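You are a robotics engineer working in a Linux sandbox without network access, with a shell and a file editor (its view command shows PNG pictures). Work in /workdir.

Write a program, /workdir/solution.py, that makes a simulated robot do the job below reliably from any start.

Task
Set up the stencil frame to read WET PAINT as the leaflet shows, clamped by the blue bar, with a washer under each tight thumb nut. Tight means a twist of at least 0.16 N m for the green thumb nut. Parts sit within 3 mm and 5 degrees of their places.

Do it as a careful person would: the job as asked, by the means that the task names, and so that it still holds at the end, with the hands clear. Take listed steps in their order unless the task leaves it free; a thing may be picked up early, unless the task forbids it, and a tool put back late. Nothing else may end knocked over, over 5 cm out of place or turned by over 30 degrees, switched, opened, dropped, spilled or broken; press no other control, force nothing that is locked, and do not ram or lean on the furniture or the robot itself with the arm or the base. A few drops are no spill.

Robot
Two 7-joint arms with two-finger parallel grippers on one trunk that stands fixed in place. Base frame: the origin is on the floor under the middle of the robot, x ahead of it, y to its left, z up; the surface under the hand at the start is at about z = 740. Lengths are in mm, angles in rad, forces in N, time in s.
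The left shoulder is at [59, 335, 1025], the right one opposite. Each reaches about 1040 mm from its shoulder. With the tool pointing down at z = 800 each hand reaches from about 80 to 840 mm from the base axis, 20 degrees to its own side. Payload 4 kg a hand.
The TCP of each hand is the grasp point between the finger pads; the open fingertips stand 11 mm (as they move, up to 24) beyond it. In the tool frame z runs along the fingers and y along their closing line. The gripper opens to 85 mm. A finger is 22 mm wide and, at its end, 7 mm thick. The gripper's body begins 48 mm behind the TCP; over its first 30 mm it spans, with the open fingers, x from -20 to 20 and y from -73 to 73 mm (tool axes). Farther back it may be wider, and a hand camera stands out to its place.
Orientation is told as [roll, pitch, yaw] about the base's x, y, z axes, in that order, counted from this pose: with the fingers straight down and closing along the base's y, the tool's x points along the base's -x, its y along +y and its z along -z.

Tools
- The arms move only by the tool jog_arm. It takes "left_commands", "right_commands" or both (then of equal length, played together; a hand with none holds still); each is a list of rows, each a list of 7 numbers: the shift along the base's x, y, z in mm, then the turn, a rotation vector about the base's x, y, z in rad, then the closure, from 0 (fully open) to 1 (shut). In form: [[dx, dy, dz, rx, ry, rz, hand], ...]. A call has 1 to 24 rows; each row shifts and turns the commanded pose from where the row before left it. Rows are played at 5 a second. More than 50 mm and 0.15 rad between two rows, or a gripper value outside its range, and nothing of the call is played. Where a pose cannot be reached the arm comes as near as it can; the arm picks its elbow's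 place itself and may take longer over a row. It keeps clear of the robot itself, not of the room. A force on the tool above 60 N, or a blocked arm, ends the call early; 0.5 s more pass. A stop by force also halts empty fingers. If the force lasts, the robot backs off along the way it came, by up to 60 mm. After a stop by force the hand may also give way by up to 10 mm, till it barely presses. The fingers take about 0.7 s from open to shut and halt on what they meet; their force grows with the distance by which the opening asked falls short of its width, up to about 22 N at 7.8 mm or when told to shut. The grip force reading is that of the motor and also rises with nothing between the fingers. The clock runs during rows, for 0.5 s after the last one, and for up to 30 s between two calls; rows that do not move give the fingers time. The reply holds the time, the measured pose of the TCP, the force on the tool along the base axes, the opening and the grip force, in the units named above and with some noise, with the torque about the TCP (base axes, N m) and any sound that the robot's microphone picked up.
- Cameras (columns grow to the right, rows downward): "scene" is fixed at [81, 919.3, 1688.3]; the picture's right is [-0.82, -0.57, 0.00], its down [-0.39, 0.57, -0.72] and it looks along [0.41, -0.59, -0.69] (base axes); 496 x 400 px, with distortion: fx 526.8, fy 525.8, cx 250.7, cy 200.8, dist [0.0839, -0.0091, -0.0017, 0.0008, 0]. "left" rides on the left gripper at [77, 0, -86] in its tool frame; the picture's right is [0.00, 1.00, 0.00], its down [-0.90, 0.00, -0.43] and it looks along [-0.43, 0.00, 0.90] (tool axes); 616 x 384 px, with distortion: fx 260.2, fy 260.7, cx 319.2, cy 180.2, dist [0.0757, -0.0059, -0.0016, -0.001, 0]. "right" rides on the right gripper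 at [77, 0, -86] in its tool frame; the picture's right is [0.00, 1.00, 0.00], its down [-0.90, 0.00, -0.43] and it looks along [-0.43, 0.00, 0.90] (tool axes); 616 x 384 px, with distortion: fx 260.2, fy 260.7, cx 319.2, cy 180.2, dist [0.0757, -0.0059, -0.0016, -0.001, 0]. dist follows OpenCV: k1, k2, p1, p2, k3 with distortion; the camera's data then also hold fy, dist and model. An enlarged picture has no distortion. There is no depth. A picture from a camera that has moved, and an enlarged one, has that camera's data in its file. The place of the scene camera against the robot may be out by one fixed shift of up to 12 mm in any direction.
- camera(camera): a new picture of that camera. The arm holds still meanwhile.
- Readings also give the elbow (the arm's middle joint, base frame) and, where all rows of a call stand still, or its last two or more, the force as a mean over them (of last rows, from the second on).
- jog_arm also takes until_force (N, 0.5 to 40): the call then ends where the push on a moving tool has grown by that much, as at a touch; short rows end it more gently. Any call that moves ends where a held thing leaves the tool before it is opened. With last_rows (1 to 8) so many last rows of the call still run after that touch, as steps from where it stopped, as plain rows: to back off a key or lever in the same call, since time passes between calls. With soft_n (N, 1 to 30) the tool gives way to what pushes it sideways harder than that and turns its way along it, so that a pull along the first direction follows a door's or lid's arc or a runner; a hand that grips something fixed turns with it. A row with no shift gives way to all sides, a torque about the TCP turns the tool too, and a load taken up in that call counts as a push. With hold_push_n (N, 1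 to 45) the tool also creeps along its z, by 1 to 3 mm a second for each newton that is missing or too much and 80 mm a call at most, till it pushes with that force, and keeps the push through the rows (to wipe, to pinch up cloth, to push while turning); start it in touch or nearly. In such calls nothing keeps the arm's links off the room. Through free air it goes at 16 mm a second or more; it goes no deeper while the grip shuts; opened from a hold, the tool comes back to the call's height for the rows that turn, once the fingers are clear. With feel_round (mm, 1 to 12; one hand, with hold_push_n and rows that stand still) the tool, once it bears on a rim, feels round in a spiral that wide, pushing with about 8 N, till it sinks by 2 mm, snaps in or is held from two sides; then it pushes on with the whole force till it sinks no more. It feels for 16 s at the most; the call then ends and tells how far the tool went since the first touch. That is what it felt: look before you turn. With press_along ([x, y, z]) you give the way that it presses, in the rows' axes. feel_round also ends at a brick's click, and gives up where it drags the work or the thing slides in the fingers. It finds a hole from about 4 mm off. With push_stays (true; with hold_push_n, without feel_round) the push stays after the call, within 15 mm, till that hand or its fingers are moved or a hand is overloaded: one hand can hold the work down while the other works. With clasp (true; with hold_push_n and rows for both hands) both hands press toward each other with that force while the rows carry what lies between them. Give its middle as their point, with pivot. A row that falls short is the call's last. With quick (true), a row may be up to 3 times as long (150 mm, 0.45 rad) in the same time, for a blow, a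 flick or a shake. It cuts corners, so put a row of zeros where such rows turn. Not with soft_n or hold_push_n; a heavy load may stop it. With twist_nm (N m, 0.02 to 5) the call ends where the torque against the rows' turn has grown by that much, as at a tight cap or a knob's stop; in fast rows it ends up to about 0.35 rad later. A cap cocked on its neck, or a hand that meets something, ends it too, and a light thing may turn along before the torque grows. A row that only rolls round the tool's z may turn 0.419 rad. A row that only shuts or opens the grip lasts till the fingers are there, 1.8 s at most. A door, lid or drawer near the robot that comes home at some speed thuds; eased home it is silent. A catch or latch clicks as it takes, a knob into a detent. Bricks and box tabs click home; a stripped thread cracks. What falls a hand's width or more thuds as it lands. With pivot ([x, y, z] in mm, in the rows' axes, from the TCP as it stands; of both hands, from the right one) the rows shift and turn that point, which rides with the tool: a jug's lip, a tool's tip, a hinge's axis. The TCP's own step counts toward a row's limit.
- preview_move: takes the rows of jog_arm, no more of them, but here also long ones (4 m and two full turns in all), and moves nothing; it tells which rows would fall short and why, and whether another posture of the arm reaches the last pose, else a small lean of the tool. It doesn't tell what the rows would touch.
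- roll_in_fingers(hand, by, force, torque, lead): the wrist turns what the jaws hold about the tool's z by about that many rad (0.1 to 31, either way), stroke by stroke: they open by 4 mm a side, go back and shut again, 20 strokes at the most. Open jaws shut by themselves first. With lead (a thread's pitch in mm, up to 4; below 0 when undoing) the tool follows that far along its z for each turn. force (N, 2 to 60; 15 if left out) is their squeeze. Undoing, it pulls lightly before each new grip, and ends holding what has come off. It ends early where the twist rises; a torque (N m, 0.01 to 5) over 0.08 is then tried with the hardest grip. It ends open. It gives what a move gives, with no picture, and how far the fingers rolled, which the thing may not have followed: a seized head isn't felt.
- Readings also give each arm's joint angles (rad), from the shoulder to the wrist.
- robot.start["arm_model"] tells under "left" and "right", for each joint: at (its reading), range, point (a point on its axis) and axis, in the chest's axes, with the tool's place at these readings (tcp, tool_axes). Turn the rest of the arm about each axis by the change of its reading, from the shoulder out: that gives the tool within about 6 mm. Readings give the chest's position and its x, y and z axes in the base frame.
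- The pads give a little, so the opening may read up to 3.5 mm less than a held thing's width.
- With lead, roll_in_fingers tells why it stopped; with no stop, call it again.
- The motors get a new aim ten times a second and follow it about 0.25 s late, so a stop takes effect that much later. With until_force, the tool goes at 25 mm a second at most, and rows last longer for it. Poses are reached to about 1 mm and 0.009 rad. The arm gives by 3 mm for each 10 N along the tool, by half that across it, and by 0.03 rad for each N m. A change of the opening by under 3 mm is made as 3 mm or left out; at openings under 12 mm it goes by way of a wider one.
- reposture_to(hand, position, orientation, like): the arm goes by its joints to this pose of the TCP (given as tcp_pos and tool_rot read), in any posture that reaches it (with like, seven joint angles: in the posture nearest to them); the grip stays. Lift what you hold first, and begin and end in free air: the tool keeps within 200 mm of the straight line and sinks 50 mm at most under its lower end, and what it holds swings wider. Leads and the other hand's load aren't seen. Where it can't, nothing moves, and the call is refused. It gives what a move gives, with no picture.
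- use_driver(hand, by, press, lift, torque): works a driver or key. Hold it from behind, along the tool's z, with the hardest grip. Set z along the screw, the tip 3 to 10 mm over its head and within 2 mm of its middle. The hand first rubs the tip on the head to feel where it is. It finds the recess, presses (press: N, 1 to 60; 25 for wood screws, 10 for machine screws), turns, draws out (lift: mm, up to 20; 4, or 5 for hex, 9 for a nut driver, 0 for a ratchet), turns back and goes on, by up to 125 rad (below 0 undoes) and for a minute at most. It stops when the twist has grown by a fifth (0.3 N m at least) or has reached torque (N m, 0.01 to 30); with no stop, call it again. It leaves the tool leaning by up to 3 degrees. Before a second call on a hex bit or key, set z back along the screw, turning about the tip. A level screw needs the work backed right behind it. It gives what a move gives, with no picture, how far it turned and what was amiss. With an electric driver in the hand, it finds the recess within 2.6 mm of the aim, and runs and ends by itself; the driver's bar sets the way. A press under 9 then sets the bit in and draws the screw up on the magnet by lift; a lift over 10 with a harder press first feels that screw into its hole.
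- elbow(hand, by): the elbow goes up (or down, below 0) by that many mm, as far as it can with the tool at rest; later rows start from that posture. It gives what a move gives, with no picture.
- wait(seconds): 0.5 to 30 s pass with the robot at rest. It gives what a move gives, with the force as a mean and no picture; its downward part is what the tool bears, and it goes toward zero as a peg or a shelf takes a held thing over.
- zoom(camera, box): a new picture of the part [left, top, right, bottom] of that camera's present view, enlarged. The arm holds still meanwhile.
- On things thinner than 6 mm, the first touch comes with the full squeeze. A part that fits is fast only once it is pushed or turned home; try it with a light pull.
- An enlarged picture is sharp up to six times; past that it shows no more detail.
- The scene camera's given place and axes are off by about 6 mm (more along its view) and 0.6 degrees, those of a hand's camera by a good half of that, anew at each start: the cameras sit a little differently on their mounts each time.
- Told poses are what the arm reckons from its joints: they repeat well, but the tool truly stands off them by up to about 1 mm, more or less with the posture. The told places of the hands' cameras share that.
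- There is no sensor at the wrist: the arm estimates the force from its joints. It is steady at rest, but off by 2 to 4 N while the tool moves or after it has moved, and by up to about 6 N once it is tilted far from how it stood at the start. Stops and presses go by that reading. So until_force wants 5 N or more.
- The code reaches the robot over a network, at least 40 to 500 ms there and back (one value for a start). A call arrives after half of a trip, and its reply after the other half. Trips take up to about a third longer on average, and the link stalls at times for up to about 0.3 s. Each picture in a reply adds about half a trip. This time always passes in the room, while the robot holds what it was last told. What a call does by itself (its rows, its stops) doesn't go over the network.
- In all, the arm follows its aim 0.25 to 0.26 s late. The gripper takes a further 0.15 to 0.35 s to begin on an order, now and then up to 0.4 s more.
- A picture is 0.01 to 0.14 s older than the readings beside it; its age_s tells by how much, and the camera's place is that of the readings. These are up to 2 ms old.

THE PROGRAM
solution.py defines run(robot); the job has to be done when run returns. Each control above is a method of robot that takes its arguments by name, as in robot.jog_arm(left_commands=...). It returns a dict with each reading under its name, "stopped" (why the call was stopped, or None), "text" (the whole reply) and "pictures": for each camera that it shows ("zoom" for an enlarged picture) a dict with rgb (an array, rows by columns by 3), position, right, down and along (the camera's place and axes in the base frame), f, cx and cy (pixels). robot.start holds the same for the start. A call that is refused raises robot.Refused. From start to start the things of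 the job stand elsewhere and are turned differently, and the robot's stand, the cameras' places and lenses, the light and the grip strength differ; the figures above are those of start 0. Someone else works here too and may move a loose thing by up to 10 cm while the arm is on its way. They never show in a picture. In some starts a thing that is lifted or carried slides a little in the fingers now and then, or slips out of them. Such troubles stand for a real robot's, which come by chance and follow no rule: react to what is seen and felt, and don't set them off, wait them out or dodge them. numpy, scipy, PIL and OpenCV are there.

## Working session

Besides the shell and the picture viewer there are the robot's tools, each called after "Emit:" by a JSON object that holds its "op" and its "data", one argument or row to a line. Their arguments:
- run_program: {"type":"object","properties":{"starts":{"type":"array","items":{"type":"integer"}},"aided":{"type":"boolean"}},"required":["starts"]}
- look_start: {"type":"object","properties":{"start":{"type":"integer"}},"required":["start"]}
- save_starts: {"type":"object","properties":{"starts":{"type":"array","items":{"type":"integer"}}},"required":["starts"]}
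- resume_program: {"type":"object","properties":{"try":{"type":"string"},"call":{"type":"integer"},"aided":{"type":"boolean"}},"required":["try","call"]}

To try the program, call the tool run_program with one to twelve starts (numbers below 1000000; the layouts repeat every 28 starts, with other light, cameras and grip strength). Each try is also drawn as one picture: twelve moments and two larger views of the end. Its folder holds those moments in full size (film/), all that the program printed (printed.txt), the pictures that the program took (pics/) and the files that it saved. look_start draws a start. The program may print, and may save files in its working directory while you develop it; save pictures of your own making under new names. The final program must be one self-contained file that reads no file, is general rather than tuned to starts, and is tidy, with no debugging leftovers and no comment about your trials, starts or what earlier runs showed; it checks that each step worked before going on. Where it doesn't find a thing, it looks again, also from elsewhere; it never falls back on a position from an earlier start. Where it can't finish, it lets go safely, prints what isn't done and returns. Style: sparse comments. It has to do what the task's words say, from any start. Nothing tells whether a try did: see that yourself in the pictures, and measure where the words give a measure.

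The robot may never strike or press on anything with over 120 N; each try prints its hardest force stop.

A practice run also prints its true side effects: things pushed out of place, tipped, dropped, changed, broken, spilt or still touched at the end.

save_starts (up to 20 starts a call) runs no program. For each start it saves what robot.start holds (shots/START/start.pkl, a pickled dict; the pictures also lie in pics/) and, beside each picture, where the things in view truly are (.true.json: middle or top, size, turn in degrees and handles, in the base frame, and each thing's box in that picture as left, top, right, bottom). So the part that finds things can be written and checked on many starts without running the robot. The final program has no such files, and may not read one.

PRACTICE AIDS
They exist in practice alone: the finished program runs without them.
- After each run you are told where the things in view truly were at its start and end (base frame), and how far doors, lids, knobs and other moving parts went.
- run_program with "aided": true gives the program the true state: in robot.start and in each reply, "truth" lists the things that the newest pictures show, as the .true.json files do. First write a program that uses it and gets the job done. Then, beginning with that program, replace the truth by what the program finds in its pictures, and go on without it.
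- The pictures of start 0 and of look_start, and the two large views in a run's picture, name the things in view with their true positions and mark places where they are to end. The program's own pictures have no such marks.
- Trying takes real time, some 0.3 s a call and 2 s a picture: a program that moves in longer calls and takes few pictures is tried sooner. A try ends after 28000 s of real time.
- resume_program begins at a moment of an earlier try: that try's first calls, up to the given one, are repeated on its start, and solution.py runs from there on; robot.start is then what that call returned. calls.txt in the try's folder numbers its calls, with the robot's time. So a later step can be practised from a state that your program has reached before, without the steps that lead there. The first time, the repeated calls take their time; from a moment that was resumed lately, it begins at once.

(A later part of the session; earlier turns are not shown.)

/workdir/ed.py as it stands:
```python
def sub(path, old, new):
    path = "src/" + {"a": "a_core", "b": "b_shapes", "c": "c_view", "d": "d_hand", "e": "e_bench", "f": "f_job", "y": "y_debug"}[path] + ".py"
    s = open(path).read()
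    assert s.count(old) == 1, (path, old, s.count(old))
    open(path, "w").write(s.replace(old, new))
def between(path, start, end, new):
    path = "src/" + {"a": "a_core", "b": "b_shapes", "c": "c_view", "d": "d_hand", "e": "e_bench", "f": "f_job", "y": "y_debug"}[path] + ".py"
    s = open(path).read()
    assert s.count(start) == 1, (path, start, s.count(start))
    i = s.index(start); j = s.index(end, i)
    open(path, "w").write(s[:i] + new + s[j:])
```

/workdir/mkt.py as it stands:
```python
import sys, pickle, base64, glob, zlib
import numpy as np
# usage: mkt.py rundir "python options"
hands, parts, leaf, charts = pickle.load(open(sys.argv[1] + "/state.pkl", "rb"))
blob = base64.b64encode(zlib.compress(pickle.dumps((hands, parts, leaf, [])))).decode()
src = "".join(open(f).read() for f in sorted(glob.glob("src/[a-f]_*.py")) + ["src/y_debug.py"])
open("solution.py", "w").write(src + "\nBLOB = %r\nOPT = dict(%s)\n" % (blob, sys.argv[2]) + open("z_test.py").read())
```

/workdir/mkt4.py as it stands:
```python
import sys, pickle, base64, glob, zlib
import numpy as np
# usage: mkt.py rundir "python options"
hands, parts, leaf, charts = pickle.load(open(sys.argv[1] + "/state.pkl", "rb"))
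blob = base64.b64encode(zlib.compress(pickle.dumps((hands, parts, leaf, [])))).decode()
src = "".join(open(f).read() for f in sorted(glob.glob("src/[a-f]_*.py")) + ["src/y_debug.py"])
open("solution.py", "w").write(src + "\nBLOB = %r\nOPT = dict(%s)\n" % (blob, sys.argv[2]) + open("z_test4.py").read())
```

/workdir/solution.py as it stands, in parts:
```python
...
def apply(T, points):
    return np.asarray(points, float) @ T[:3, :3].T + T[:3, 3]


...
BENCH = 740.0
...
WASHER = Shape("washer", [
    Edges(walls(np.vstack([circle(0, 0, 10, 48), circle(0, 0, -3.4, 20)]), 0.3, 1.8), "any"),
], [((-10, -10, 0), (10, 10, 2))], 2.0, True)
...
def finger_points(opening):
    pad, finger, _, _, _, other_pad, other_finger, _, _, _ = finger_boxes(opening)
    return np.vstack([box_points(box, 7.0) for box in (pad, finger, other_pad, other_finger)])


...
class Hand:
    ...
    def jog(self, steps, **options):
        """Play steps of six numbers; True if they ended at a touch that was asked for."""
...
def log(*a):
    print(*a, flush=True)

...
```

```bash
cd /workdir && grep -v "steep\|examine l rest\|RECORD" runs/064_start59/log.txt | cut -c1-140
```

```text
PLAN washer (649.4 464.8 755.9 | 0.08 0.04 89.83) (3, 'left', '(0.0 0.0 20.6 | 0.00 0.00 90.00)')
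TROUBLE Trouble the washer isn't as it was
  #5 examine l washer q1.00 s1.00 (640.4 480.5 740.0 | -0.04 -0.05 0.00)
PLAN washer (641.9 479.9 746.0 | 0.00 0.00 0.00) None
DRAG [4.2862638e-15 7.0000000e+01 0.0000000e+00] left (641.9 479.9 772.0 | 0.00 0.00 157.21)
  #6 examine l washer q0.97 s1.00 (641.4 479.8 745.7 | -2.09 2.20 -0.00)
  touch 2.9346769528511913 2.745906043549196
  dragged -0.06532304714880866 1.2247448713915892
  #8 examine l washer q0.97 s1.00 (640.0 495.1 741.8 | -26.43 -1.77 0.00)
PLAN washer (640.0 495.1 741.8 | -26.43 -1.77 0.00) (119, 'left', '(-0.0 -12.4 23.1 | 57.30 -0.00 -90.00)')
  #9 confirm l washer q1.00 s1.00 (640.5 495.3 743.9 | -29.31 -1.86 -0.02)
  sunk (-1.4 -0.1 2.5 | 0.16 0.05 0.18) 2.3
  pressed (-0.5 -0.6 1.6 | -0.46 -0.23 -0.18) 2.0639767440550294
  pick (-0.5 -0.5 1.5 | -0.46 -0.23 -0.18) 19.2
TROUBLE DROPPED washer 17 0 (17, 0)
HELD washer width 0.0 of 19.2 at [648.5 483.8 765.6] before [648.4 483.9 765.5] None
TROUBLE Trouble the washer has left the fingers
  #11 examine l washer q1.00 s1.00 (648.9 490.6 739.5 | 0.09 0.02 0.00)
PLAN washer (648.9 490.6 739.5 | 0.09 0.02 0.00) None
DRAG [12.94095226 48.29629131  0.        ] left (648.9 490.6 765.5 | 0.00 0.00 -110.30)
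  #12 examine l washer q1.00 s1.00 (648.8 491.0 743.9 | -12.92 8.30 -0.00)
  touch 8.388869369076247 2.0639767440550294
  dragged 5.688869369076201 0.6708203932499369
  #18 examine l washer q1.00 s1.00 (650.6 499.2 739.7 | 0.12 -0.09 0.00)
PLAN washer (650.6 499.2 739.7 | 0.12 -0.09 0.00) (149, 'left', '(-0.0 -12.4 23.1 | 57.30 -0.00 -90.00)')
  #19 examine l washer q1.00 s1.00 (650.9 500.6 739.5 | -0.01 -0.01 0.00)
  sunk (-0.3 -0.3 0.1 | 0.20 0.19 -0.27) 4.318564576337836
  pressed (-0.1 -0.2 0.2 | -0.05 -0.16 0.04) 3.479942528261063
  pick (1.3 0.2 -0.9 | -0.17 0.01 -0.14) 0.0
TROUBLE Trouble the fingers missed the washer
  #22 examine l washer q1.00 s1.00 (658.2 499.1 739.7 | 0.04 0.05 -0.00)
PLAN washer (658.2 499.1 739.7 | 0.04 0.05 -0.00) (172, 'left', '(-3.2 -11.9 23.1 | 55.34 -14.83 -105.00)')
DRAG [25.         43.30127019  0.        ] left (658.2 499.1 765.7 | 0.00 0.00 -75.38)
  #23 examine l washer q0.84 s1.00 (658.1 499.5 739.6 | -0.02 -0.02 -0.00)
  touch 0.4897441677524057 2.406241883103193
  dragged -1.7102558322476398 2.773084924772409
  #27 examine l washer q0.99 s1.00 (667.7 513.9 739.3 | 0.16 -0.04 0.00)
PLAN washer (667.7 513.9 739.3 | 0.16 -0.04 0.00) (102, 'left', '(-0.0 -12.4 23.1 | 57.30 -0.00 -90.00)')
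  #28 examine l washer q0.97 s1.00 (668.1 515.3 739.2 | -0.08 0.00 0.00)
  sunk (-0.5 0.0 -0.4 | 0.28 0.19 -0.18) 3.0594117081556713
  pressed (-0.1 1.1 -0.1 | -0.28 -0.21 -0.12) 4.921381919745713
  pick (2.6 -0.4 0.5 | -0.24 0.08 -0.18) 0.0
TROUBLE Trouble the fingers missed the washer
  #31 examine l washer q0.97 s1.00 (670.0 511.7 739.6 | 0.05 0.04 0.00)
PLAN washer (670.0 511.7 739.6 | 0.05 0.04 0.00) (97, 'left', '(-3.2 -11.9 23.1 | 55.34 -14.83 -105.00)')
  #32 examine l washer q0.96 s1.00 (670.4 513.4 739.6 | -0.06 0.02 0.00)
  sunk (-0.2 -0.3 0.1 | 0.07 -0.11 -0.05) 3.753664875824692
  pressed (-0.2 -0.3 0.1 | 0.07 -0.11 -0.05) 3.8548670534792766
  pick (-0.3 0.0 -0.4 | -0.17 0.06 0.10) 18.7
TROUBLE DROPPED washer -16 8 (-16, 8)
HELD washer width 0.0 of 18.7 at [657.4 485.3 765.6] before [657.4 485.3 765.4] None
TROUBLE Trouble the washer has left the fingers
  #34 examine l washer q0.94 s1.00 (657.1 482.2 739.9 | 0.03 0.02 -0.00)
PLAN washer (656.8 483.5 746.0 | 0.00 0.00 0.00) None
DRAG [3.061617e-15 5.000000e+01 0.000000e+00] left (656.8 483.5 772.0 | 0.00 0.00 -88.21)
  #35 examine l washer q1.00 s1.00 (656.8 483.8 746.2 | -1.14 -1.66 0.00)
  touch 2.409671614546596 3.0675723300355937
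  dragged 2.1096716145466416 4.47548880012005
  #39 examine l washer q1.00 s1.00 (656.2 537.5 739.9 | 0.00 0.04 -0.00)
PLAN washer (656.2 537.5 739.9 | 0.00 0.04 -0.00) None
DRAG [3.061617e-15 5.000000e+01 0.000000e+00] left (656.2 537.5 765.9 | 0.00 0.00 -117.80)
  #40 examine l washer q0.99 s1.00 (656.0 537.8 742.9 | -16.20 11.41 -0.00)
  touch 3.9549839587327824 1.6673332000533065
  dragged 1.4549839587327824 2.222611077089287
  #46 examine l washer q1.00 s1.00 (655.5 537.7 739.6 | 0.15 -0.07 0.00)
PLAN washer (655.5 537.7 739.6 | 0.15 -0.07 0.00) (127, 'left', '(-3.2 -11.9 23.1 | 55.34 -14.83 -105.00)')
  #47 examine l washer q0.96 s1.00 (656.2 539.2 739.6 | -0.05 0.03 -0.00)
  sunk (-0.1 0.0 -0.0 | 0.12 -0.06 0.10) 4.705316142407437
  pressed (-0.1 -0.0 0.1 | -0.36 0.17 0.22) 5.140038910358559
  pick (0.2 -0.2 0.3 | -0.15 0.57 0.16) 18.7
TROUBLE DROPPED washer 19 -12 (19, -12)
HELD washer width 0.0 of 18.7 at [661.7 518.7 764.8] before [661.7 518.8 764.6] None
TROUBLE Trouble the washer has left the fingers
  #49 examine l washer q0.97 s1.00 (664.5 534.1 739.5 | 0.02 0.01 0.00)
PLAN washer (664.5 534.1 739.5 | 0.02 0.01 0.00) (167, 'left', '(-3.2 -11.9 23.1 | 55.34 -14.83 -105.00)')
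DRAG [-12.94095226  48.29629131   0.        ] left (664.5 534.1 765.5 | 0.00 0.00 -95.41)
  #50 examine l washer q0.87 s1.00 (664.5 534.6 739.3 | 0.09 -0.07 -0.00)
  touch 0.686476544780021 2.459674775249769
  dragged 0.5864765447799982 8.254089895318563
  #58 examine l washer q1.00 s1.00 (655.5 567.1 739.6 | 0.09 -0.02 0.00)
PLAN washer (655.5 567.1 739.6 | 0.09 -0.02 0.00) (23, 'left', '(-0.0 -12.4 23.1 | 57.30 -0.00 -90.00)')
  #59 examine l washer q1.00 s1.00 (655.9 568.7 739.3 | -0.06 0.01 -0.00)
  sunk (-0.0 0.2 -0.4 | -0.13 -0.22 -0.00) 4.934571916590131
  pressed (-0.1 0.1 -0.4 | 0.21 -0.22 -0.22) 7.413501197140255
  pick (0.5 0.2 0.0 | 0.35 0.29 -0.12) 18.5
TROUBLE DROPPED washer 24 0 (24, 0)
HELD washer width 0.0 of 18.5 at [646.1 478.  765.5] before [646.1 478.1 765.4] None
TROUBLE Trouble the washer has left the fingers
  #61 examine l washer q0.00 s1.00 (596.4 298.2 740.1 | 0.03 0.04 0.00)
  #62 examine l washer q0.97 s1.00 (645.4 473.5 742.3 | 28.21 -2.79 0.00)
PLAN washer (645.4 473.5 742.3 | 28.21 -2.79 0.00) (128, 'left', '(0.0 12.4 23.1 | -57.30 0.00 90.00)')
  #63 confirm l washer q1.00 s1.00 (645.4 473.5 744.7 | 32.83 -3.01 0.06)
  sunk (-1.0 0.4 2.9 | -0.23 0.12 0.11) 2.6720778431774774
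  pressed (-0.4 -0.2 1.3 | 0.43 -0.24 -0.19) 0.9695359714832659
  pick (-0.4 -0.2 1.4 | 0.52 -0.18 -0.14) 18.5
TROUBLE DROPPED washer -26 -5 (-26, -5)
HELD washer width 0.0 of 18.5 at [654.9 438.7 765.2] before [655.  438.6 765.1] None
TROUBLE Trouble the washer has left the fingers
  #65 examine l washer q1.00 s1.00 (654.6 438.6 739.6 | 0.05 -0.01 0.00)
PLAN washer (654.6 438.6 739.6 | 0.05 -0.01 0.00) (45, 'left', '(-6.2 -10.7 23.1 | 49.62 -28.65 -120.00)')
  #66 examine l washer q0.97 s1.00 (655.3 439.9 739.8 | -0.04 0.02 -0.00)
  sunk (-0.3 -0.0 0.3 | -0.07 0.04 0.06) 3.271085446759225
  pressed (-0.4 -0.1 0.4 | -0.07 0.16 0.05) 3.5128336140500593
  pick (0.1 -1.5 0.3 | 0.05 0.21 -0.10) 18.5
  #67 frame l frame q0.93 s0.65 (0.5 0.1 -0.2 | -0.00 0.19 -0.00)
  #68 grip l washer q0.96 s0.76 (-0.4 0.0 0.7 | -0.00 -0.23 -0.13)
  miss [[-0.8, -0.24, -1.02]]
  #69 frame l frame q0.99 s0.58 (0.0 0.2 -0.1 | 0.01 0.16 0.02)
  #70 grip l washer q0.96 s0.75 (1.5 0.5 1.8 | 0.06 -9.60 0.52)
  miss [[0.52, -0.02, 0.72]]
TROUBLE Trouble the washer has turned too far in the fingers
SET bare washer (471.3 204.7 760.4 | -64.83 -17.42 105.42) 0.03390971054010766
  #72 examine l washer q1.00 s1.00 (474.8 190.9 739.5 | -0.00 -0.01 0.00)
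PLAN washer (474.8 190.9 739.5 | -0.00 -0.01 0.00) (25, 'left', '(-3.2 -11.9 23.1 | 55.34 -14.83 -105.00)')
  #73 examine l washer q0.96 s1.00 (474.7 191.9 739.7 | -0.05 0.02 -0.00)
  sunk (-0.3 -0.0 -0.4 | 0.14 0.23 0.16) 2.9478805945967346
  pressed (0.1 -0.0 0.2 | 0.06 -0.06 -0.11) 3.9724048132082412
  pick (0.5 0.3 0.5 | 0.17 0.06 -0.11) 18.7
  #74 frame l frame q0.93 s0.72 (-0.0 -0.0 -0.1 | 0.01 0.13 -0.01)
  #75 grip l washer q0.89 s0.78 (-0.5 -0.4 1.0 | 0.00 0.83 0.29)
  miss [[-0.06, 0.41, -1.53]]
  #76 frame l frame q0.96 s0.65 (0.2 0.0 0.0 | -0.07 0.11 0.00)
  #77 grip l washer q1.00 s0.76 (-0.9 -0.1 -1.4 | 0.00 6.00 -0.06)
  miss [[-0.73, -0.06, 0.44]]
  #78 frame l frame q1.00 s0.50 (-0.2 0.1 -0.3 | 0.00 0.17 0.01)
  #79 grip l washer q1.00 s0.78 (-1.9 -0.1 0.5 | -0.00 5.44 -0.04)
  miss [[0.02, 0.14, -1.94]]
  #80 frame l frame q1.00 s0.43 (-0.2 0.0 -0.3 | -0.01 0.15 0.01)
  #81 grip l washer q1.00 s0.78 (1.4 -0.0 0.5 | -0.01 -5.62 -0.13)
  miss [[0.12, -0.4, 1.82]]
  #82 frame l frame q1.00 s0.48 (0.2 -0.3 -0.3 | -0.00 0.17 -0.01)
  #83 grip l washer q1.00 s0.78 (-1.6 0.1 -0.3 | 0.00 6.20 -0.07)
  miss [[-0.33, 0.38, -0.73]]
  #84 frame l frame q1.00 s0.40 (0.2 0.1 -0.0 | -0.00 0.13 -0.02)
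  #85 grip l washer q0.89 s0.81 (-4.4 0.2 2.3 | 0.00 9.26 0.02)
  down [[1.17, 1.39, -6.72]]
  #86 frame l frame q1.00 s0.60 (-0.3 0.1 -0.2 | -0.00 0.14 0.01)
  #87 seated l washer q1.00 s0.71 (-0.3 -0.0 -0.3 | -0.28 0.03 0.00)
  sits [[-0.25, 0.11, -0.31]]
CHECK washer True
PLAN washer (725.9 -132.0 756.1 | -0.02 0.07 -80.86) (6, 'right', '(0.0 0.0 20.6 | 0.00 0.00 -90.00)')
  #88 examine r rest q0.94 s0.99 (725.8 -132.4 740.6 | -0.10 0.50 -80.94)
  pick (-0.4 0.9 0.2 | 0.14 0.09 -0.37) 20.0
  #89 frame r frame q1.00 s0.25 (-0.6 -0.7 -0.1 | -0.06 -0.03 0.22)
  #90 grip r washer q1.00 s0.76 (-0.5 -0.1 1.1 | -0.03 -0.14 -0.00)
  miss [[1.16, -0.32, -0.27]]
  #91 frame r frame q1.00 s0.18 (-0.1 0.4 -0.1 | 0.09 -0.02 -0.21)
  #92 grip r washer q1.00 s0.76 (0.3 0.2 -0.4 | -0.03 0.57 0.00)
  miss [[-0.72, 0.35, -0.08]]
  #93 frame r frame q0.98 s0.18 (0.2 -0.2 -0.1 | 0.02 -0.01 0.01)
  #94 grip r washer q1.00 s0.76 (-0.1 -0.2 0.3 | -0.03 -0.04 0.00)
  miss [[0.17, -0.48, -0.37]]
  #95 frame r frame q1.00 s0.15 (-0.2 0.3 -0.2 | 0.03 -0.01 0.02)
  #96 grip r washer q0.92 s0.76 (0.3 0.0 -1.3 | -0.03 3.65 0.02)
  down [[-0.56, -0.32, 0.77]]
  #97 frame r frame q1.00 s0.27 (0.3 0.2 -0.1 | -0.07 -0.01 -0.08)
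  #98 seated r washer q0.97 s0.50 (-0.7 0.2 -0.3 | 0.66 0.14 -0.00)
  sits [[-0.21, -0.66, -0.25]]
CHECK washer True
```

```bash
cd /workdir && grep "examine l rest q0.[6-9]" runs/064_start59/log.txt | cut -c1-80 | awk '{print $7,$8,$13}' | tr '\n' ';'; echo; echo; grep "examine l rest q0.[6-9]" runs/063_start59/log.txt | cut -c1-80 | awk '{print $7,$8,$13}' | tr '\n' ';'; grep -n "def drag" -A32 src/f_job.py
```

```text
(648.6 464.1 89.78);(648.5 464.2 89.63);(648.8 466.8 90.50);(648.8 466.2 -89.66);(649.1 468.6 -89.23);(649.8 468.5 90.03);(649.2 468.5 -89.84);(649.8 468.5 -89.89);(649.4 468.7 89.95);(649.5 510.2 89.91);(647.7 500.7 84.55);(648.0 500.9 84.58);(647.9 500.8 -95.43);(648.0 501.0 84.59);(647.9 501.2 84.62);(648.5 502.0 84.85);

(648.7 463.9 89.59);(648.0 464.3 -90.29);(648.9 464.1 89.86);(360.0 633.9 0.54);(649.3 464.2 89.71);(649.2 463.8 89.51);(649.2 463.5 89.56);(649.5 463.8 -90.11);(649.4 463.9 -90.51);(649.5 464.1 -90.49);(649.8 462.8 89.52);(649.5 462.6 -90.52);(649.2 462.7 89.84);(649.5 463.1 89.55);(649.4 463.4 89.46);(649.2 463.5 89.54);(649.6 463.2 89.66);(649.4 463.2 89.53);(649.2 463.3 89.45);(649.7 463.5 89.57);(649.5 463.4 89.51);(649.7 463.2 -90.51);(649.5 463.4 89.64);(649.3 463.1 89.60);(649.5 463.4 89.67);(649.5 463.4 89.47);(649.7 462.9 -90.48);(650.0 462.9 89.62);(650.4 462.9 -90.30);(650.4 463.0 89.41);(650.2 463.1 89.57);(650.2 462.5 89.66);(649.6 462.6 89.58);(649.7 463.0 89.82);(650.0 463.3 89.65);(649.9 463.2 89.54);(650.0 463.1 89.59);(650.2 463.6 89.51);(650.2 463.4 89.66);(650.0 463.4 89.55);(649.8 463.4 89.61);214:    def drag(self, part, shift):
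215-        """Slide a part under the shut fingertips."""
216-        top = (0, 0, part.shape.boxes[0][1][2])
217-        middle = apply(part.T, top)
218-        hand, T = self.vantage(middle, (0, 0, tip_reach(0)), room=6)
219-        log("DRAG", shift, hand.name, show(T @ DOWN))
220-        hand.opening = 0.0
221-        self.travel(hand, raised(T, 55))
222-        self.confirm(hand, part)
223-        T = shifted(T, apply(part.T, top) - middle)
224-        T = raised(T, middle[2] - apply(T, finger_points(0))[:, 2].min())
225-        self.lose(part)
226-
227-        def cramp(aside):
228-            tips = apply(T, finger_points(0)) + aside
229-            return norm(aside) + 4 * max(0, 5 - min(box_gap(tips, *solid).min() for solid in self.obstacles()))
230-
231-        T = shifted(T, min(grid(np.arange(-8, 9, 2), np.arange(-8, 9, 2), [0]), key=cramp))
232-        if not hand.move(raised(T, 7), step=15, until_force=8) and hand.sink(14, 14, 6):
233-            log("  touch", hand.T[2, 3] - T[2, 3], hand.force)
234-            count = int(norm(shift) / 6)
235-            press = [np.r_[0, 0, -1, 0, 0, 0]] * 2 if part.shape is WASHER else []  # a touch ends with hardly any push
236-            hand.jog(press + [np.r_[shift / count, 0, 0, 0]] * count)
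237-            log("  dragged", hand.T[2, 3] - T[2, 3], hand.force)
238-            part.T = shifted(part.T, shift)
239-        hand.rise(30)
240-
241-    # -------- measuring what is held
242-
243-    def see_grip(self, hand, views, solids=()):
244-        """Measure how the part sits in the fingers."""
245-        shape, best = hand.part.shape, None
246-        pads = inv(hand.grip) @ pose((0, 0, 18))
```

```bash
cd /workdir && python - <<'E'
from ed import *
between("f", '''            press = [np.r_[0, 0, -1''', '''            log("  dragged"''', '''            # A washer needs a push to follow; one on the foot of a rest would then take the rest along.
            firm = part.shape is WASHER and apply(hand.T, finger_points(0))[:, 2].min() < BENCH + 4.5
            hand.jog([np.r_[shift / count, 0, 0, 0]] * count, **({"hold_push_n": 7} if firm else {}))
''')
E
python mkt4.py runs/060_start59 "done=10, upto=11, drops=[(27,0),(-16,8),(19,-12),(5,-30),(-26,-5)], tries=26" && python -m py_compile solution.py
```

```text
(no output)
```

Emit:
{"op": "resume_program", "data": {
  "try": "runs/059_start59",
  "call": 393
}}

```text
start 59: the program ran to its end; ended at 1236 s after 416 calls; force stops 0; side effects: none; picture: runs/065_start59/film.png
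truly, at the start (base frame, mm): stencil frame middle [613.0, 160.0, 761.0], turned -90.0 degrees; letter stencil middle [739.0, 23.0, 748.0], turned -90.0 degrees; letter stencil middle [730.0, 292.0, 748.0], turned -84.0 degrees; letter stencil middle [598.0, -190.0, 748.0], turned 37.0 degrees; blank stencil middle [729.0, 163.0, 748.0], turned -106.0 degrees; letter stencil middle [685.0, 523.0, 748.0], turned -95.0 degrees; letter stencil middle [748.0, -66.0, 748.0], turned -93.0 degrees; letter stencil middle [741.0, 230.0, 748.0], turned -87.0 degrees; letter stencil middle [769.0, 387.0, 748.0], turned 51.0 degrees; letter stencil middle [719.0, 90.0, 748.0], turned -105.0 degrees; blue clamp bar middle [508.0, 174.0, 746.0], turned -98.0 degrees; steel washer middle [649.0, 465.0, 757.0], turned 90.0 degrees; steel washer middle [725.0, -132.0, 757.0], turned 99.0 degrees; green thumb nut middle [593.0, 465.0, 748.0], turned -179.0 degrees; green thumb nut middle [639.0, -114.0, 748.0], turned 4.0 degrees; orange end disc middle [570.0, -290.0, 745.0], turned 90.0 degrees
truly, at the end (base frame, mm): stencil frame middle [613.0, 160.0, 761.0], turned -90.0 degrees; letter stencil middle [613.0, 308.0, 759.0], turned -90.0 degrees; letter stencil middle [613.0, 271.0, 759.0], turned -91.0 degrees; letter stencil middle [613.0, 12.0, 759.0], turned -91.0 degrees; blank stencil middle [612.0, 197.0, 759.0], turned -90.0 degrees; letter stencil middle [613.0, 160.0, 759.0], turned -91.0 degrees; letter stencil middle [613.0, 123.0, 759.0], turned -90.0 degrees; letter stencil middle [613.0, 86.0, 759.0], turned -90.0 degrees; letter stencil middle [613.0, 49.0, 759.0], turned -91.0 degrees; letter stencil middle [614.0, 234.0, 759.0], turned -90.0 degrees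; blue clamp bar middle [631.0, 160.0, 759.0], turned 90.0 degrees; steel washer middle [471.0, 187.0, 741.0], turned 60.0 degrees; steel washer middle [725.0, -132.0, 757.0], turned 99.0 degrees; green thumb nut middle [593.0, 465.0, 748.0], turned -179.0 degrees; green thumb nut middle [639.0, -114.0, 748.0], turned 4.0 degrees; orange end disc middle [570.0, -290.0, 745.0], turned 90.0 degrees
TROUBLE Trouble the washer isn't as it was
TROUBLE Trouble the fingers missed the washer
TROUBLE DROPPED washer 27 0 (27, 0)
TROUBLE Trouble the washer has left the fingers
TROUBLE DROPPED washer -16 8 (-16, 8)
TROUBLE Trouble the washer has left the fingers
TROUBLE Trouble the right arm can't reach the pose
TROUBLE Trouble the right arm can't reach the pose
TROUBLE Trouble the right arm can't reach the pose
TROUBLE Trouble the washer isn't as it was
TROUBLE Trouble the fingers missed the washer
TROUBLE Trouble the fingers missed the washer
TROUBLE Trouble the fingers missed the washer
TROUBLE Trouble the washer has left the fingers
TROUBLE DROPPED washer 5 -30 (5, -30)
TROUBLE Trouble the washer has left the fingers
TROUBLE Trouble the washer has left the fingers
TROUBLE Trouble the washer has turned too far in the fingers
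TROUBLE Trouble the washer has left the fingers
TROUBLE Trouble the washer has turned too far in the fingers
TROUBLE Trouble the washer has left the fingers
Stopped the washer has left the fingers
```

```bash
cd /workdir && grep -v "steep\|examine . rest q0.[0-5]\|RECORD" runs/065_start59/log.txt | cut -c1-140
```

```text
PLAN washer (649.4 464.8 755.9 | 0.08 0.04 89.83) (3, 'left', '(0.0 0.0 20.6 | 0.00 0.00 90.00)')
  #1 examine l rest q0.87 s1.00 (648.6 464.0 740.8 | 0.11 0.59 89.55)
TROUBLE Trouble the washer isn't as it was
  #3 examine l rest q0.80 s1.00 (648.3 464.3 740.6 | 0.23 -0.05 -90.31)
  #4 examine l washer q1.00 s1.00 (640.2 480.7 740.0 | -0.04 -0.06 0.00)
PLAN washer (641.7 480.1 746.0 | 0.00 0.00 0.00) None
DRAG [4.2862638e-15 7.0000000e+01 0.0000000e+00] left (641.7 480.1 772.0 | 0.00 0.00 157.23)
  #5 examine l washer q0.82 s1.00 (639.3 481.0 740.2 | -0.14 -0.09 0.00)
  touch 2.0342309928372515 1.5066519173319362
  dragged 1.4342309928372288 1.4866068747318506
  #6 examine l rest q0.92 s1.00 (648.9 464.7 740.1 | -0.09 -0.02 -89.82)
  #7 examine l washer q1.00 s1.00 (641.0 494.6 739.6 | 0.02 -0.03 0.00)
PLAN washer (641.0 494.6 739.6 | 0.02 -0.03 0.00) (162, 'left', '(3.2 -11.9 23.1 | 55.34 14.83 -75.00)')
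DRAG [12.94095226 48.29629131  0.        ] left (641.0 494.6 765.6 | 0.00 0.00 135.66)
  #8 examine l washer q0.93 s1.00 (640.8 494.8 739.4 | -0.15 -0.17 0.00)
  touch 0.5437003487327274 1.2409673645990857
  dragged -1.4562996512672726 7.441102068914255
  #9 examine l rest q0.86 s1.00 (649.0 464.8 740.5 | -0.22 -0.02 -89.69)
  #10 examine l washer q1.00 s1.00 (648.7 523.6 739.6 | -0.02 -0.03 0.00)
PLAN washer (648.7 523.6 739.6 | -0.02 -0.03 0.00) (61, 'left', '(-3.2 -11.9 23.1 | 55.34 -14.83 -105.00)')
  #11 examine l washer q0.96 s1.00 (649.0 524.5 739.5 | -0.05 0.03 0.00)
  sunk (-0.1 0.3 0.4 | -0.46 -0.12 0.28) 3.626292872893749
  pressed (-0.1 0.4 0.5 | -0.03 -0.12 0.00) 4.561797891182818
STOP stopped in row 1 (left hand): the held thing left the tool; the commanded pose is now the measured one
  pick (1.2 0.1 -0.7 | 0.05 0.57 -0.12) 0.0
TROUBLE Trouble the fingers missed the washer
  #12 examine l rest q0.90 s1.00 (649.1 464.2 740.1 | -0.55 0.14 90.26)
  #13 examine l washer q0.97 s1.00 (648.4 519.5 739.4 | 0.08 0.01 0.00)
PLAN washer (648.4 519.5 739.4 | 0.08 0.01 0.00) (83, 'left', '(3.2 -11.9 23.1 | 55.34 14.83 -75.00)')
  #14 examine l washer q0.99 s1.00 (648.3 520.9 739.6 | -0.06 0.00 -0.00)
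  sunk (-0.4 0.4 -0.3 | -0.28 0.17 -0.17) 5.008991914547277
  pressed (-0.4 0.5 0.0 | -0.14 0.05 0.14) 6.081118318204309
  pick (0.5 -0.6 0.4 | -0.12 -0.23 -0.01) 18.7
TROUBLE DROPPED washer 27 0 (27, 0)
HELD washer width 0.0 of 18.7 at [649.4 491.7 765.4] before [649.3 491.8 765. ] None
TROUBLE Trouble the washer has left the fingers
  #15 examine l rest q0.84 s1.00 (649.2 464.0 740.4 | -0.23 -0.01 90.10)
  #16 examine l washer q0.99 s1.00 (649.4 490.0 739.8 | 0.04 -0.05 -0.00)
PLAN washer (649.4 490.0 739.8 | 0.04 -0.05 -0.00) (169, 'left', '(-0.0 -12.4 23.1 | 57.30 -0.00 -90.00)')
DRAG [35.         60.62177826  0.        ] left (649.4 490.0 765.8 | 0.00 0.00 -87.45)
  #17 examine l washer q1.00 s1.00 (649.2 491.2 744.7 | -17.64 0.38 -0.00)
  touch 5.562438142818564 3.7336309405188937
  dragged 5.26243814281861 1.2206555615733703
  #22 examine l rest q0.81 s0.79 (648.7 463.9 739.6 | -0.17 -0.01 90.10)
  #23 examine l washer q1.00 s1.00 (648.4 489.9 742.4 | -16.11 16.71 -0.00)
PLAN washer (648.4 489.9 742.4 | -16.11 16.71 -0.00) (160, 'left', '(-0.0 -12.4 23.1 | 57.30 -0.00 -90.00)')
  #24 confirm l washer q1.00 s0.74 (647.9 491.4 740.8 | -29.79 -1.79 4.60)
  sunk (-0.2 0.6 -0.2 | -0.26 -0.18 0.23) 2.2715633383201097
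  pressed (-0.3 -0.2 0.1 | -0.25 -0.13 -0.23) 2.9748949561287032
  pick (0.1 0.5 -0.2 | -0.07 0.10 -0.13) 20.0
TROUBLE DROPPED washer -16 8 (-16, 8)
HELD washer width 0.0 of 20.0 at [641.5 449.1 764.9] before [641.4 449.1 764.6] None
TROUBLE Trouble the washer has left the fingers
  #25 examine l rest q0.84 s1.00 (649.2 463.8 740.7 | 0.39 0.21 90.25)
  #26 examine l washer q0.96 s1.00 (639.7 444.0 739.6 | 0.11 0.01 -0.00)
PLAN washer (639.8 445.6 746.0 | 0.00 0.00 0.00) None
DRAG [-5.5109106e-15 -3.0000000e+01  0.0000000e+00] left (639.8 445.6 772.0 | 0.00 0.00 -102.85)
  #27 examine l washer q0.91 s1.00 (639.4 445.5 746.1 | 5.33 -4.50 -0.00)
  touch 2.5145003822532317 2.6438608132804573
  dragged 2.0145003822532317 1.8439088914585773
  #28 examine l rest q0.83 s1.00 (648.9 463.9 740.2 | -0.21 0.19 90.21)
  #29 examine l washer q0.00 s1.00 (641.9 310.4 740.1 | -0.02 0.04 0.00)
  #30 examine l washer q0.00 s1.00 (643.4 233.4 739.9 | 0.05 0.02 -0.00)
  #31 examine l washer q0.00 s1.00 (643.1 272.1 740.0 | 0.00 0.01 0.00)
  #32 examine l washer q0.00 s1.00 (642.8 290.5 739.9 | 0.09 -0.07 -0.00)
  #33 examine l washer q0.00 s1.00 (643.1 213.6 739.9 | 0.14 -0.03 -0.00)
  #34 examine l washer q0.00 s1.00 (628.4 348.1 739.9 | 0.01 -0.01 0.00)
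  #35 examine l washer q0.00 s1.00 (649.7 241.0 740.0 | -0.05 -0.02 0.00)
  #36 examine l washer q0.00 s1.00 (617.1 311.2 739.9 | 0.01 0.00 -0.00)
  #37 examine l washer q0.76 s1.00 (609.8 160.5 753.3 | 3.62 1.39 0.00)
PLAN washer (609.8 160.5 753.3 | 3.62 1.39 0.00) (197, 'right', '(-12.4 0.0 23.1 | -0.00 -57.30 180.00)')
TROUBLE Trouble the right arm can't reach the pose
PLAN washer (609.8 160.5 753.3 | 3.62 1.39 0.00) (180, 'right', '(-11.9 3.2 23.1 | -14.83 -55.34 165.00)')
TROUBLE Trouble the right arm can't reach the pose
PLAN washer (609.8 160.5 753.3 | 3.62 1.39 0.00) (202, 'right', '(-10.7 6.2 23.1 | -28.65 -49.62 150.00)')
TROUBLE Trouble the right arm can't reach the pose
PLAN washer (609.8 160.5 753.3 | 3.62 1.39 0.00) (191, 'left', '(-10.7 -6.2 23.1 | 28.65 -49.62 -150.00)')
  #38 confirm l washer q0.57 s1.00 (610.9 160.3 749.1 | 12.01 -2.79 -0.23)
TROUBLE Trouble the washer isn't as it was
  #39 examine l washer q0.00 s1.00 (608.8 156.5 740.0 | -0.03 0.01 -0.00)
  #40 examine l washer q0.71 s1.00 (844.9 34.6 762.9 | -0.53 -1.18 0.00)
  #41 examine l washer q0.00 s1.00 (645.5 -5.7 740.0 | 0.04 0.01 -0.00)
  #42 examine l washer q0.00 s1.00 (643.0 20.8 740.1 | -0.03 -0.02 0.00)
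  #43 examine l washer q0.00 s1.00 (645.7 153.8 740.0 | 0.01 0.01 0.00)
  #44 examine l washer q0.00 s1.00 (645.0 236.1 739.9 | 0.00 0.00 -0.00)
  #45 examine l rest q0.77 s1.00 (649.6 463.9 740.4 | 0.81 0.06 90.32)
  #46 examine l washer q0.00 s1.00 (612.6 159.5 739.9 | 0.01 0.02 -0.00)
  #47 examine l washer q0.00 s1.00 (601.3 314.5 740.0 | -0.10 0.02 -0.00)
  #48 examine l washer q0.56 s1.00 (877.5 30.7 739.9 | 0.03 0.07 -0.00)
  #49 examine l washer q0.00 s1.00 (619.5 275.6 740.0 | -0.05 -0.01 -0.00)
  #50 examine l washer q0.00 s1.00 (619.8 -2.3 740.0 | 0.02 -0.02 -0.00)
  #51 examine l washer q0.00 s1.00 (617.4 42.4 739.9 | 0.04 -0.02 -0.00)
  #52 examine l washer q0.00 s1.00 (608.0 161.0 739.9 | -0.00 0.00 0.00)
  #53 examine l washer q0.00 s1.00 (643.5 324.5 740.0 | -0.02 -0.01 0.00)
  #54 examine l washer q0.00 s1.00 (643.9 305.6 739.8 | -0.10 0.01 0.00)
  #55 examine l washer q0.00 s1.00 (642.0 219.8 739.8 | -0.06 -0.02 0.00)
  #56 examine l washer q0.00 s1.00 (642.7 285.9 740.1 | 0.01 -0.00 0.00)
  #57 examine l washer q0.71 s1.00 (598.3 305.2 754.8 | -20.29 -0.92 0.00)
  #59 examine l washer q0.79 s1.00 (514.4 678.0 752.0 | -10.18 -6.26 0.00)
  #60 examine l washer q0.99 s1.00 (639.8 440.6 747.5 | 39.07 1.36 0.00)
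PLAN washer (639.8 440.6 747.5 | 39.07 1.36 0.00) (131, 'left', '(-6.2 10.7 23.1 | -49.62 -28.65 120.00)')
  #62 confirm l washer q1.00 s0.75 (640.4 440.4 745.0 | 39.61 4.02 0.87)
  sunk (-0.4 -0.0 -0.9 | -0.07 -0.06 0.09) 3.0512292604784714
  pressed (-0.0 -0.5 -0.6 | 0.10 -0.26 -0.36) 4.884669896727925
  pick (-0.2 -0.4 1.7 | 0.04 -0.26 -0.36) 0.0
TROUBLE Trouble the fingers missed the washer
  #63 examine l rest q0.86 s1.00 (649.5 465.8 740.3 | 0.17 0.25 90.26)
  #64 examine l washer q0.85 s1.00 (634.4 442.9 739.7 | -0.06 0.05 -0.00)
PLAN washer (634.4 442.9 739.7 | -0.06 0.05 -0.00) (156, 'left', '(-3.2 -11.9 23.1 | 55.34 -14.83 -105.00)')
  #65 examine l washer q0.87 s1.00 (635.5 444.1 739.8 | -0.02 -0.06 0.00)
  sunk (-0.3 0.7 0.2 | 0.12 0.01 -0.15) 5.522680508593631
  pressed (-0.1 -0.8 0.1 | -0.33 0.12 0.07) 6.637770710110436
  pick (-0.2 -1.9 0.1 | -0.20 0.24 0.13) 0.0
TROUBLE Trouble the fingers missed the washer
  #66 examine l rest q0.94 s1.00 (653.4 473.3 740.6 | 0.13 -0.09 96.53)
  #67 examine l washer q0.99 s1.00 (630.1 433.5 739.5 | 0.08 0.03 0.00)
PLAN washer (630.1 433.5 739.5 | 0.08 0.03 0.00) (127, 'left', '(-0.0 -12.4 23.1 | 57.30 -0.00 -90.00)')
  #68 examine l washer q0.96 s1.00 (629.9 435.4 739.3 | -0.06 0.01 0.00)
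  sunk (1.0 0.2 -0.3 | -0.11 -0.74 0.06) 4.968903299521937
  pressed (2.2 -0.0 -1.1 | -0.29 0.06 -0.15) 8.269220035771209
  pick (2.3 -0.1 -1.1 | -0.21 0.07 -0.28) 0.0
TROUBLE Trouble the fingers missed the washer
  #69 examine l rest q0.92 s1.00 (653.3 473.5 740.6 | 0.35 0.34 96.45)
  #70 examine l washer q1.00 s1.00 (628.8 433.5 739.6 | 0.05 0.04 -0.00)
PLAN washer (628.8 433.5 739.6 | 0.05 0.04 -0.00) (124, 'left', '(3.2 -11.9 23.1 | 55.34 14.83 -75.00)')
  #71 examine l washer q1.00 s1.00 (628.4 435.0 739.7 | -0.06 -0.01 -0.00)
  sunk (0.0 0.6 0.2 | 0.17 -0.23 -0.00) 4.401136216933078
  pressed (-0.2 0.1 0.1 | -0.26 0.28 0.09) 4.124318125460256
  pick (-0.1 0.3 -0.3 | -0.15 0.34 0.09) 19.2
HELD washer width 0.0 of 19.2 at [662.4 483.8 766.9] before [661.  483.8 791.5] stopped in row 2 (left hand): the held thing left the tool; 
TROUBLE Trouble the washer has left the fingers
  #72 examine l rest q0.91 s1.00 (653.3 473.3 740.4 | 0.04 -0.03 96.38)
  #73 examine l washer q0.99 s1.00 (635.3 516.4 739.6 | -0.03 -0.01 0.00)
PLAN washer (635.3 516.4 739.6 | -0.03 -0.01 0.00) (125, 'left', '(6.2 -10.7 23.1 | 49.62 28.65 -60.00)')
  #74 examine l washer q1.00 s1.00 (634.7 517.9 739.7 | -0.05 -0.02 -0.00)
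  sunk (-0.7 -0.2 -0.2 | 0.25 -0.06 -0.17) 2.7730849247724096
  pressed (-0.7 -0.1 -0.2 | -0.19 -0.06 0.11) 4.498888751680797
  pick (0.1 0.0 0.8 | -0.19 0.17 0.11) 18.5
TROUBLE DROPPED washer 5 -30 (5, -30)
HELD washer width 0.0 of 18.5 at [683.  482.  765.4] before [683.1 482.3 765.5] None
TROUBLE Trouble the washer has left the fingers
  #75 examine l rest q0.90 s1.00 (653.4 473.3 740.5 | 0.11 0.30 96.40)
  #77 examine l washer q1.00 s1.00 (683.5 480.2 739.7 | 0.05 0.02 -0.00)
PLAN washer (683.5 480.2 739.7 | 0.05 0.02 -0.00) None
DRAG [50.  0.  0.] left (683.5 480.2 765.7 | 0.00 0.00 -77.62)
  #78 examine l washer q0.97 s1.00 (683.3 480.5 739.3 | 0.01 0.06 0.00)
  touch 0.7986411999736447 1.3892443989449805
  dragged -1.3013588000262644 7.785884663928692
  #79 examine l rest q0.92 s1.00 (653.2 473.3 740.5 | 0.10 0.37 96.39)
  #80 examine l washer q1.00 s1.00 (686.1 481.6 739.4 | 0.02 0.00 0.00)
PLAN washer (686.1 481.6 739.4 | 0.02 0.00 0.00) None
DRAG [ 48.29629131 -12.94095226   0.        ] left (686.1 481.6 765.4 | 0.00 0.00 -100.47)
  #81 examine l washer q0.88 s1.00 (685.8 481.7 739.4 | -0.02 0.04 0.00)
  touch 0.8845182890718206 2.6645825188948455
  dragged -1.0154817109281566 7.38850458482635
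  #82 examine l rest q0.86 s1.00 (653.2 473.3 740.4 | 0.17 0.08 -83.72)
  #83 examine l washer q1.00 s1.00 (702.2 478.0 739.5 | 0.01 0.00 0.00)
PLAN washer (702.2 478.0 739.5 | 0.01 0.00 0.00) (151, 'left', '(-0.0 -12.4 23.1 | 57.30 -0.00 -90.00)')
DRAG [28.97777479  7.76457135  0.        ] left (702.2 478.0 765.5 | 0.00 0.00 -112.55)
  #84 examine l washer q1.00 s1.00 (701.8 477.9 739.3 | 0.19 -0.07 -0.00)
  touch 0.8125332063686983 2.1977260975835913
  dragged 0.6125332063686528 6.570388116390081
  #85 examine l rest q0.94 s1.00 (653.1 473.0 740.4 | 0.03 -0.26 96.44)
  #86 examine l washer q1.00 s1.00 (719.0 482.1 739.6 | 0.02 0.01 -0.00)
PLAN washer (719.0 482.1 739.6 | 0.02 0.01 -0.00) (41, 'left', '(-0.0 -12.4 23.1 | 57.30 -0.00 -90.00)')
  #87 examine l washer q0.99 s1.00 (718.8 483.6 739.4 | -0.07 0.01 0.00)
  sunk (-0.0 0.2 -0.2 | -0.13 0.18 -0.01) 4.076763422127902
  pressed (-0.3 0.9 -0.1 | 0.38 0.01 -0.01) 4.384062043356595
  pick (-0.1 0.1 -0.5 | 0.35 0.07 -0.13) 18.5
HELD washer width 0.0 of 18.5 at [661.2 447.4 765. ] before [660.5 447.7 792.5] stopped in row 2 (left hand): the held thing left the tool; 
TROUBLE Trouble the washer has left the fingers
  #88 examine l rest q0.97 s1.00 (653.0 473.5 740.6 | 0.16 0.05 -83.55)
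  #90 examine l washer q0.00 s1.00 (645.2 309.3 740.0 | 0.01 0.05 0.00)
  #91 examine l washer q0.00 s1.00 (645.4 232.4 739.9 | -0.00 0.02 0.00)
  #92 examine l washer q0.00 s1.00 (596.3 299.9 739.8 | 0.16 -0.05 0.00)
  #93 examine l washer q0.00 s1.00 (645.4 270.2 739.9 | 0.12 0.01 0.00)
  #94 examine l washer q0.00 s1.00 (614.6 309.5 740.0 | 0.03 0.01 -0.00)
  #95 examine l washer q0.00 s1.00 (614.3 259.5 739.8 | 0.07 0.01 -0.00)
  #97 examine l washer q0.91 s1.00 (660.8 447.1 739.8 | 0.02 -0.05 0.00)
PLAN washer (660.8 447.1 739.8 | 0.02 -0.05 0.00) None
DRAG [-5.5109106e-15 -3.0000000e+01  0.0000000e+00] left (660.8 447.1 765.8 | 0.00 0.00 62.13)
  #98 examine l washer q1.00 s1.00 (659.8 447.0 743.1 | 26.01 2.26 -0.00)
  touch 0.7345177823027598 2.7386127875258306
  dragged 0.3345177823027825 7.43370701601832
  #99 examine l rest q0.90 s1.00 (653.3 474.3 740.2 | 0.33 -0.13 -83.60)
  #100 examine l washer q1.00 s1.00 (660.7 421.8 739.5 | -0.07 0.02 -0.00)
PLAN washer (660.7 421.8 739.5 | -0.07 0.02 -0.00) (55, 'left', '(-0.0 -12.4 23.1 | 57.30 -0.00 -90.00)')
  #101 examine l washer q0.99 s1.00 (660.2 422.7 739.4 | -0.06 0.01 0.00)
  sunk (0.3 0.4 0.0 | -0.46 0.24 0.03) 1.794435844492636
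  pressed (-0.2 -0.2 -0.5 | 0.10 0.06 -0.00) 4.006245124802026
  pick (-0.2 -0.2 -0.8 | 0.10 0.18 -0.00) 18.7
  #102 frame l frame q0.93 s0.67 (0.3 0.1 -0.1 | 0.02 0.13 0.01)
  #103 grip l washer q0.94 s0.76 (0.3 0.2 3.1 | 0.02 -7.90 0.22)
  miss [[0.54, -0.03, -1.94]]
TROUBLE Trouble the washer has turned too far in the fingers
SET bare washer (468.6 205.2 762.2 | -60.21 -24.99 112.75) 0.001488557057461426
  #104 examine l washer q1.00 s1.00 (476.1 191.5 739.5 | -0.05 0.04 -0.00)
PLAN washer (476.1 191.5 739.5 | -0.05 0.04 -0.00) (24, 'left', '(-0.0 -12.4 23.1 | 57.30 -0.00 -90.00)')
  #105 examine l washer q0.96 s1.00 (475.9 192.5 739.3 | -0.08 -0.01 0.00)
  sunk (0.1 -0.8 -0.0 | -0.16 0.08 -0.33) 4.277849927241488
  pressed (0.4 -0.2 0.1 | -0.01 -0.15 0.01) 5.803447251418763
  pick (0.5 0.0 -0.1 | -0.38 0.08 0.10) 19.2
HELD washer width 0.0 of 19.2 at [475.4 166.6 819.4] before [476.  192.5 792.5] stopped in row 9 (left hand): the held thing left the tool; 
TROUBLE Trouble the washer has left the fingers
  #106 examine l washer q0.93 s1.00 (439.7 95.4 739.5 | 0.26 -0.09 0.00)
PLAN washer (439.7 95.4 739.5 | 0.26 -0.09 0.00) (19, 'left', '(0.0 12.4 23.1 | -57.30 0.00 90.00)')
  #107 examine l washer q0.97 s1.00 (440.1 95.0 739.3 | 0.07 -0.00 0.00)
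  sunk (-0.2 0.2 -0.6 | -0.11 0.18 -0.01) 3.797367509209505
  pressed (0.1 -0.2 0.1 | 0.01 0.18 -0.01) 5.734980383575867
  pick (0.3 -1.7 -0.3 | 0.01 -0.04 -0.01) 19.2
  #108 frame l frame q0.93 s0.65 (0.3 0.0 -0.0 | -0.01 0.15 -0.00)
  #109 grip l washer q0.94 s0.76 (1.7 0.1 1.3 | -0.01 -10.27 -0.11)
  miss [[0.9, -1.14, 0.18]]
TROUBLE Trouble the washer has turned too far in the fingers
SET bare washer (469.0 203.6 759.5 | -62.42 -25.88 112.41) 0.006912994250789561
HELD washer width 0.0 of 19.2 at [476.4 189.8 742.3] before [474.8 188.9 755.1] stopped in row 5 (left hand): the force on the tool changed 
TROUBLE Trouble the washer has left the fingers
Stopped the washer has left the fingers
STOP stopped in row 2 (left hand): the held thing left the tool; the commanded pose is now the measured one
```

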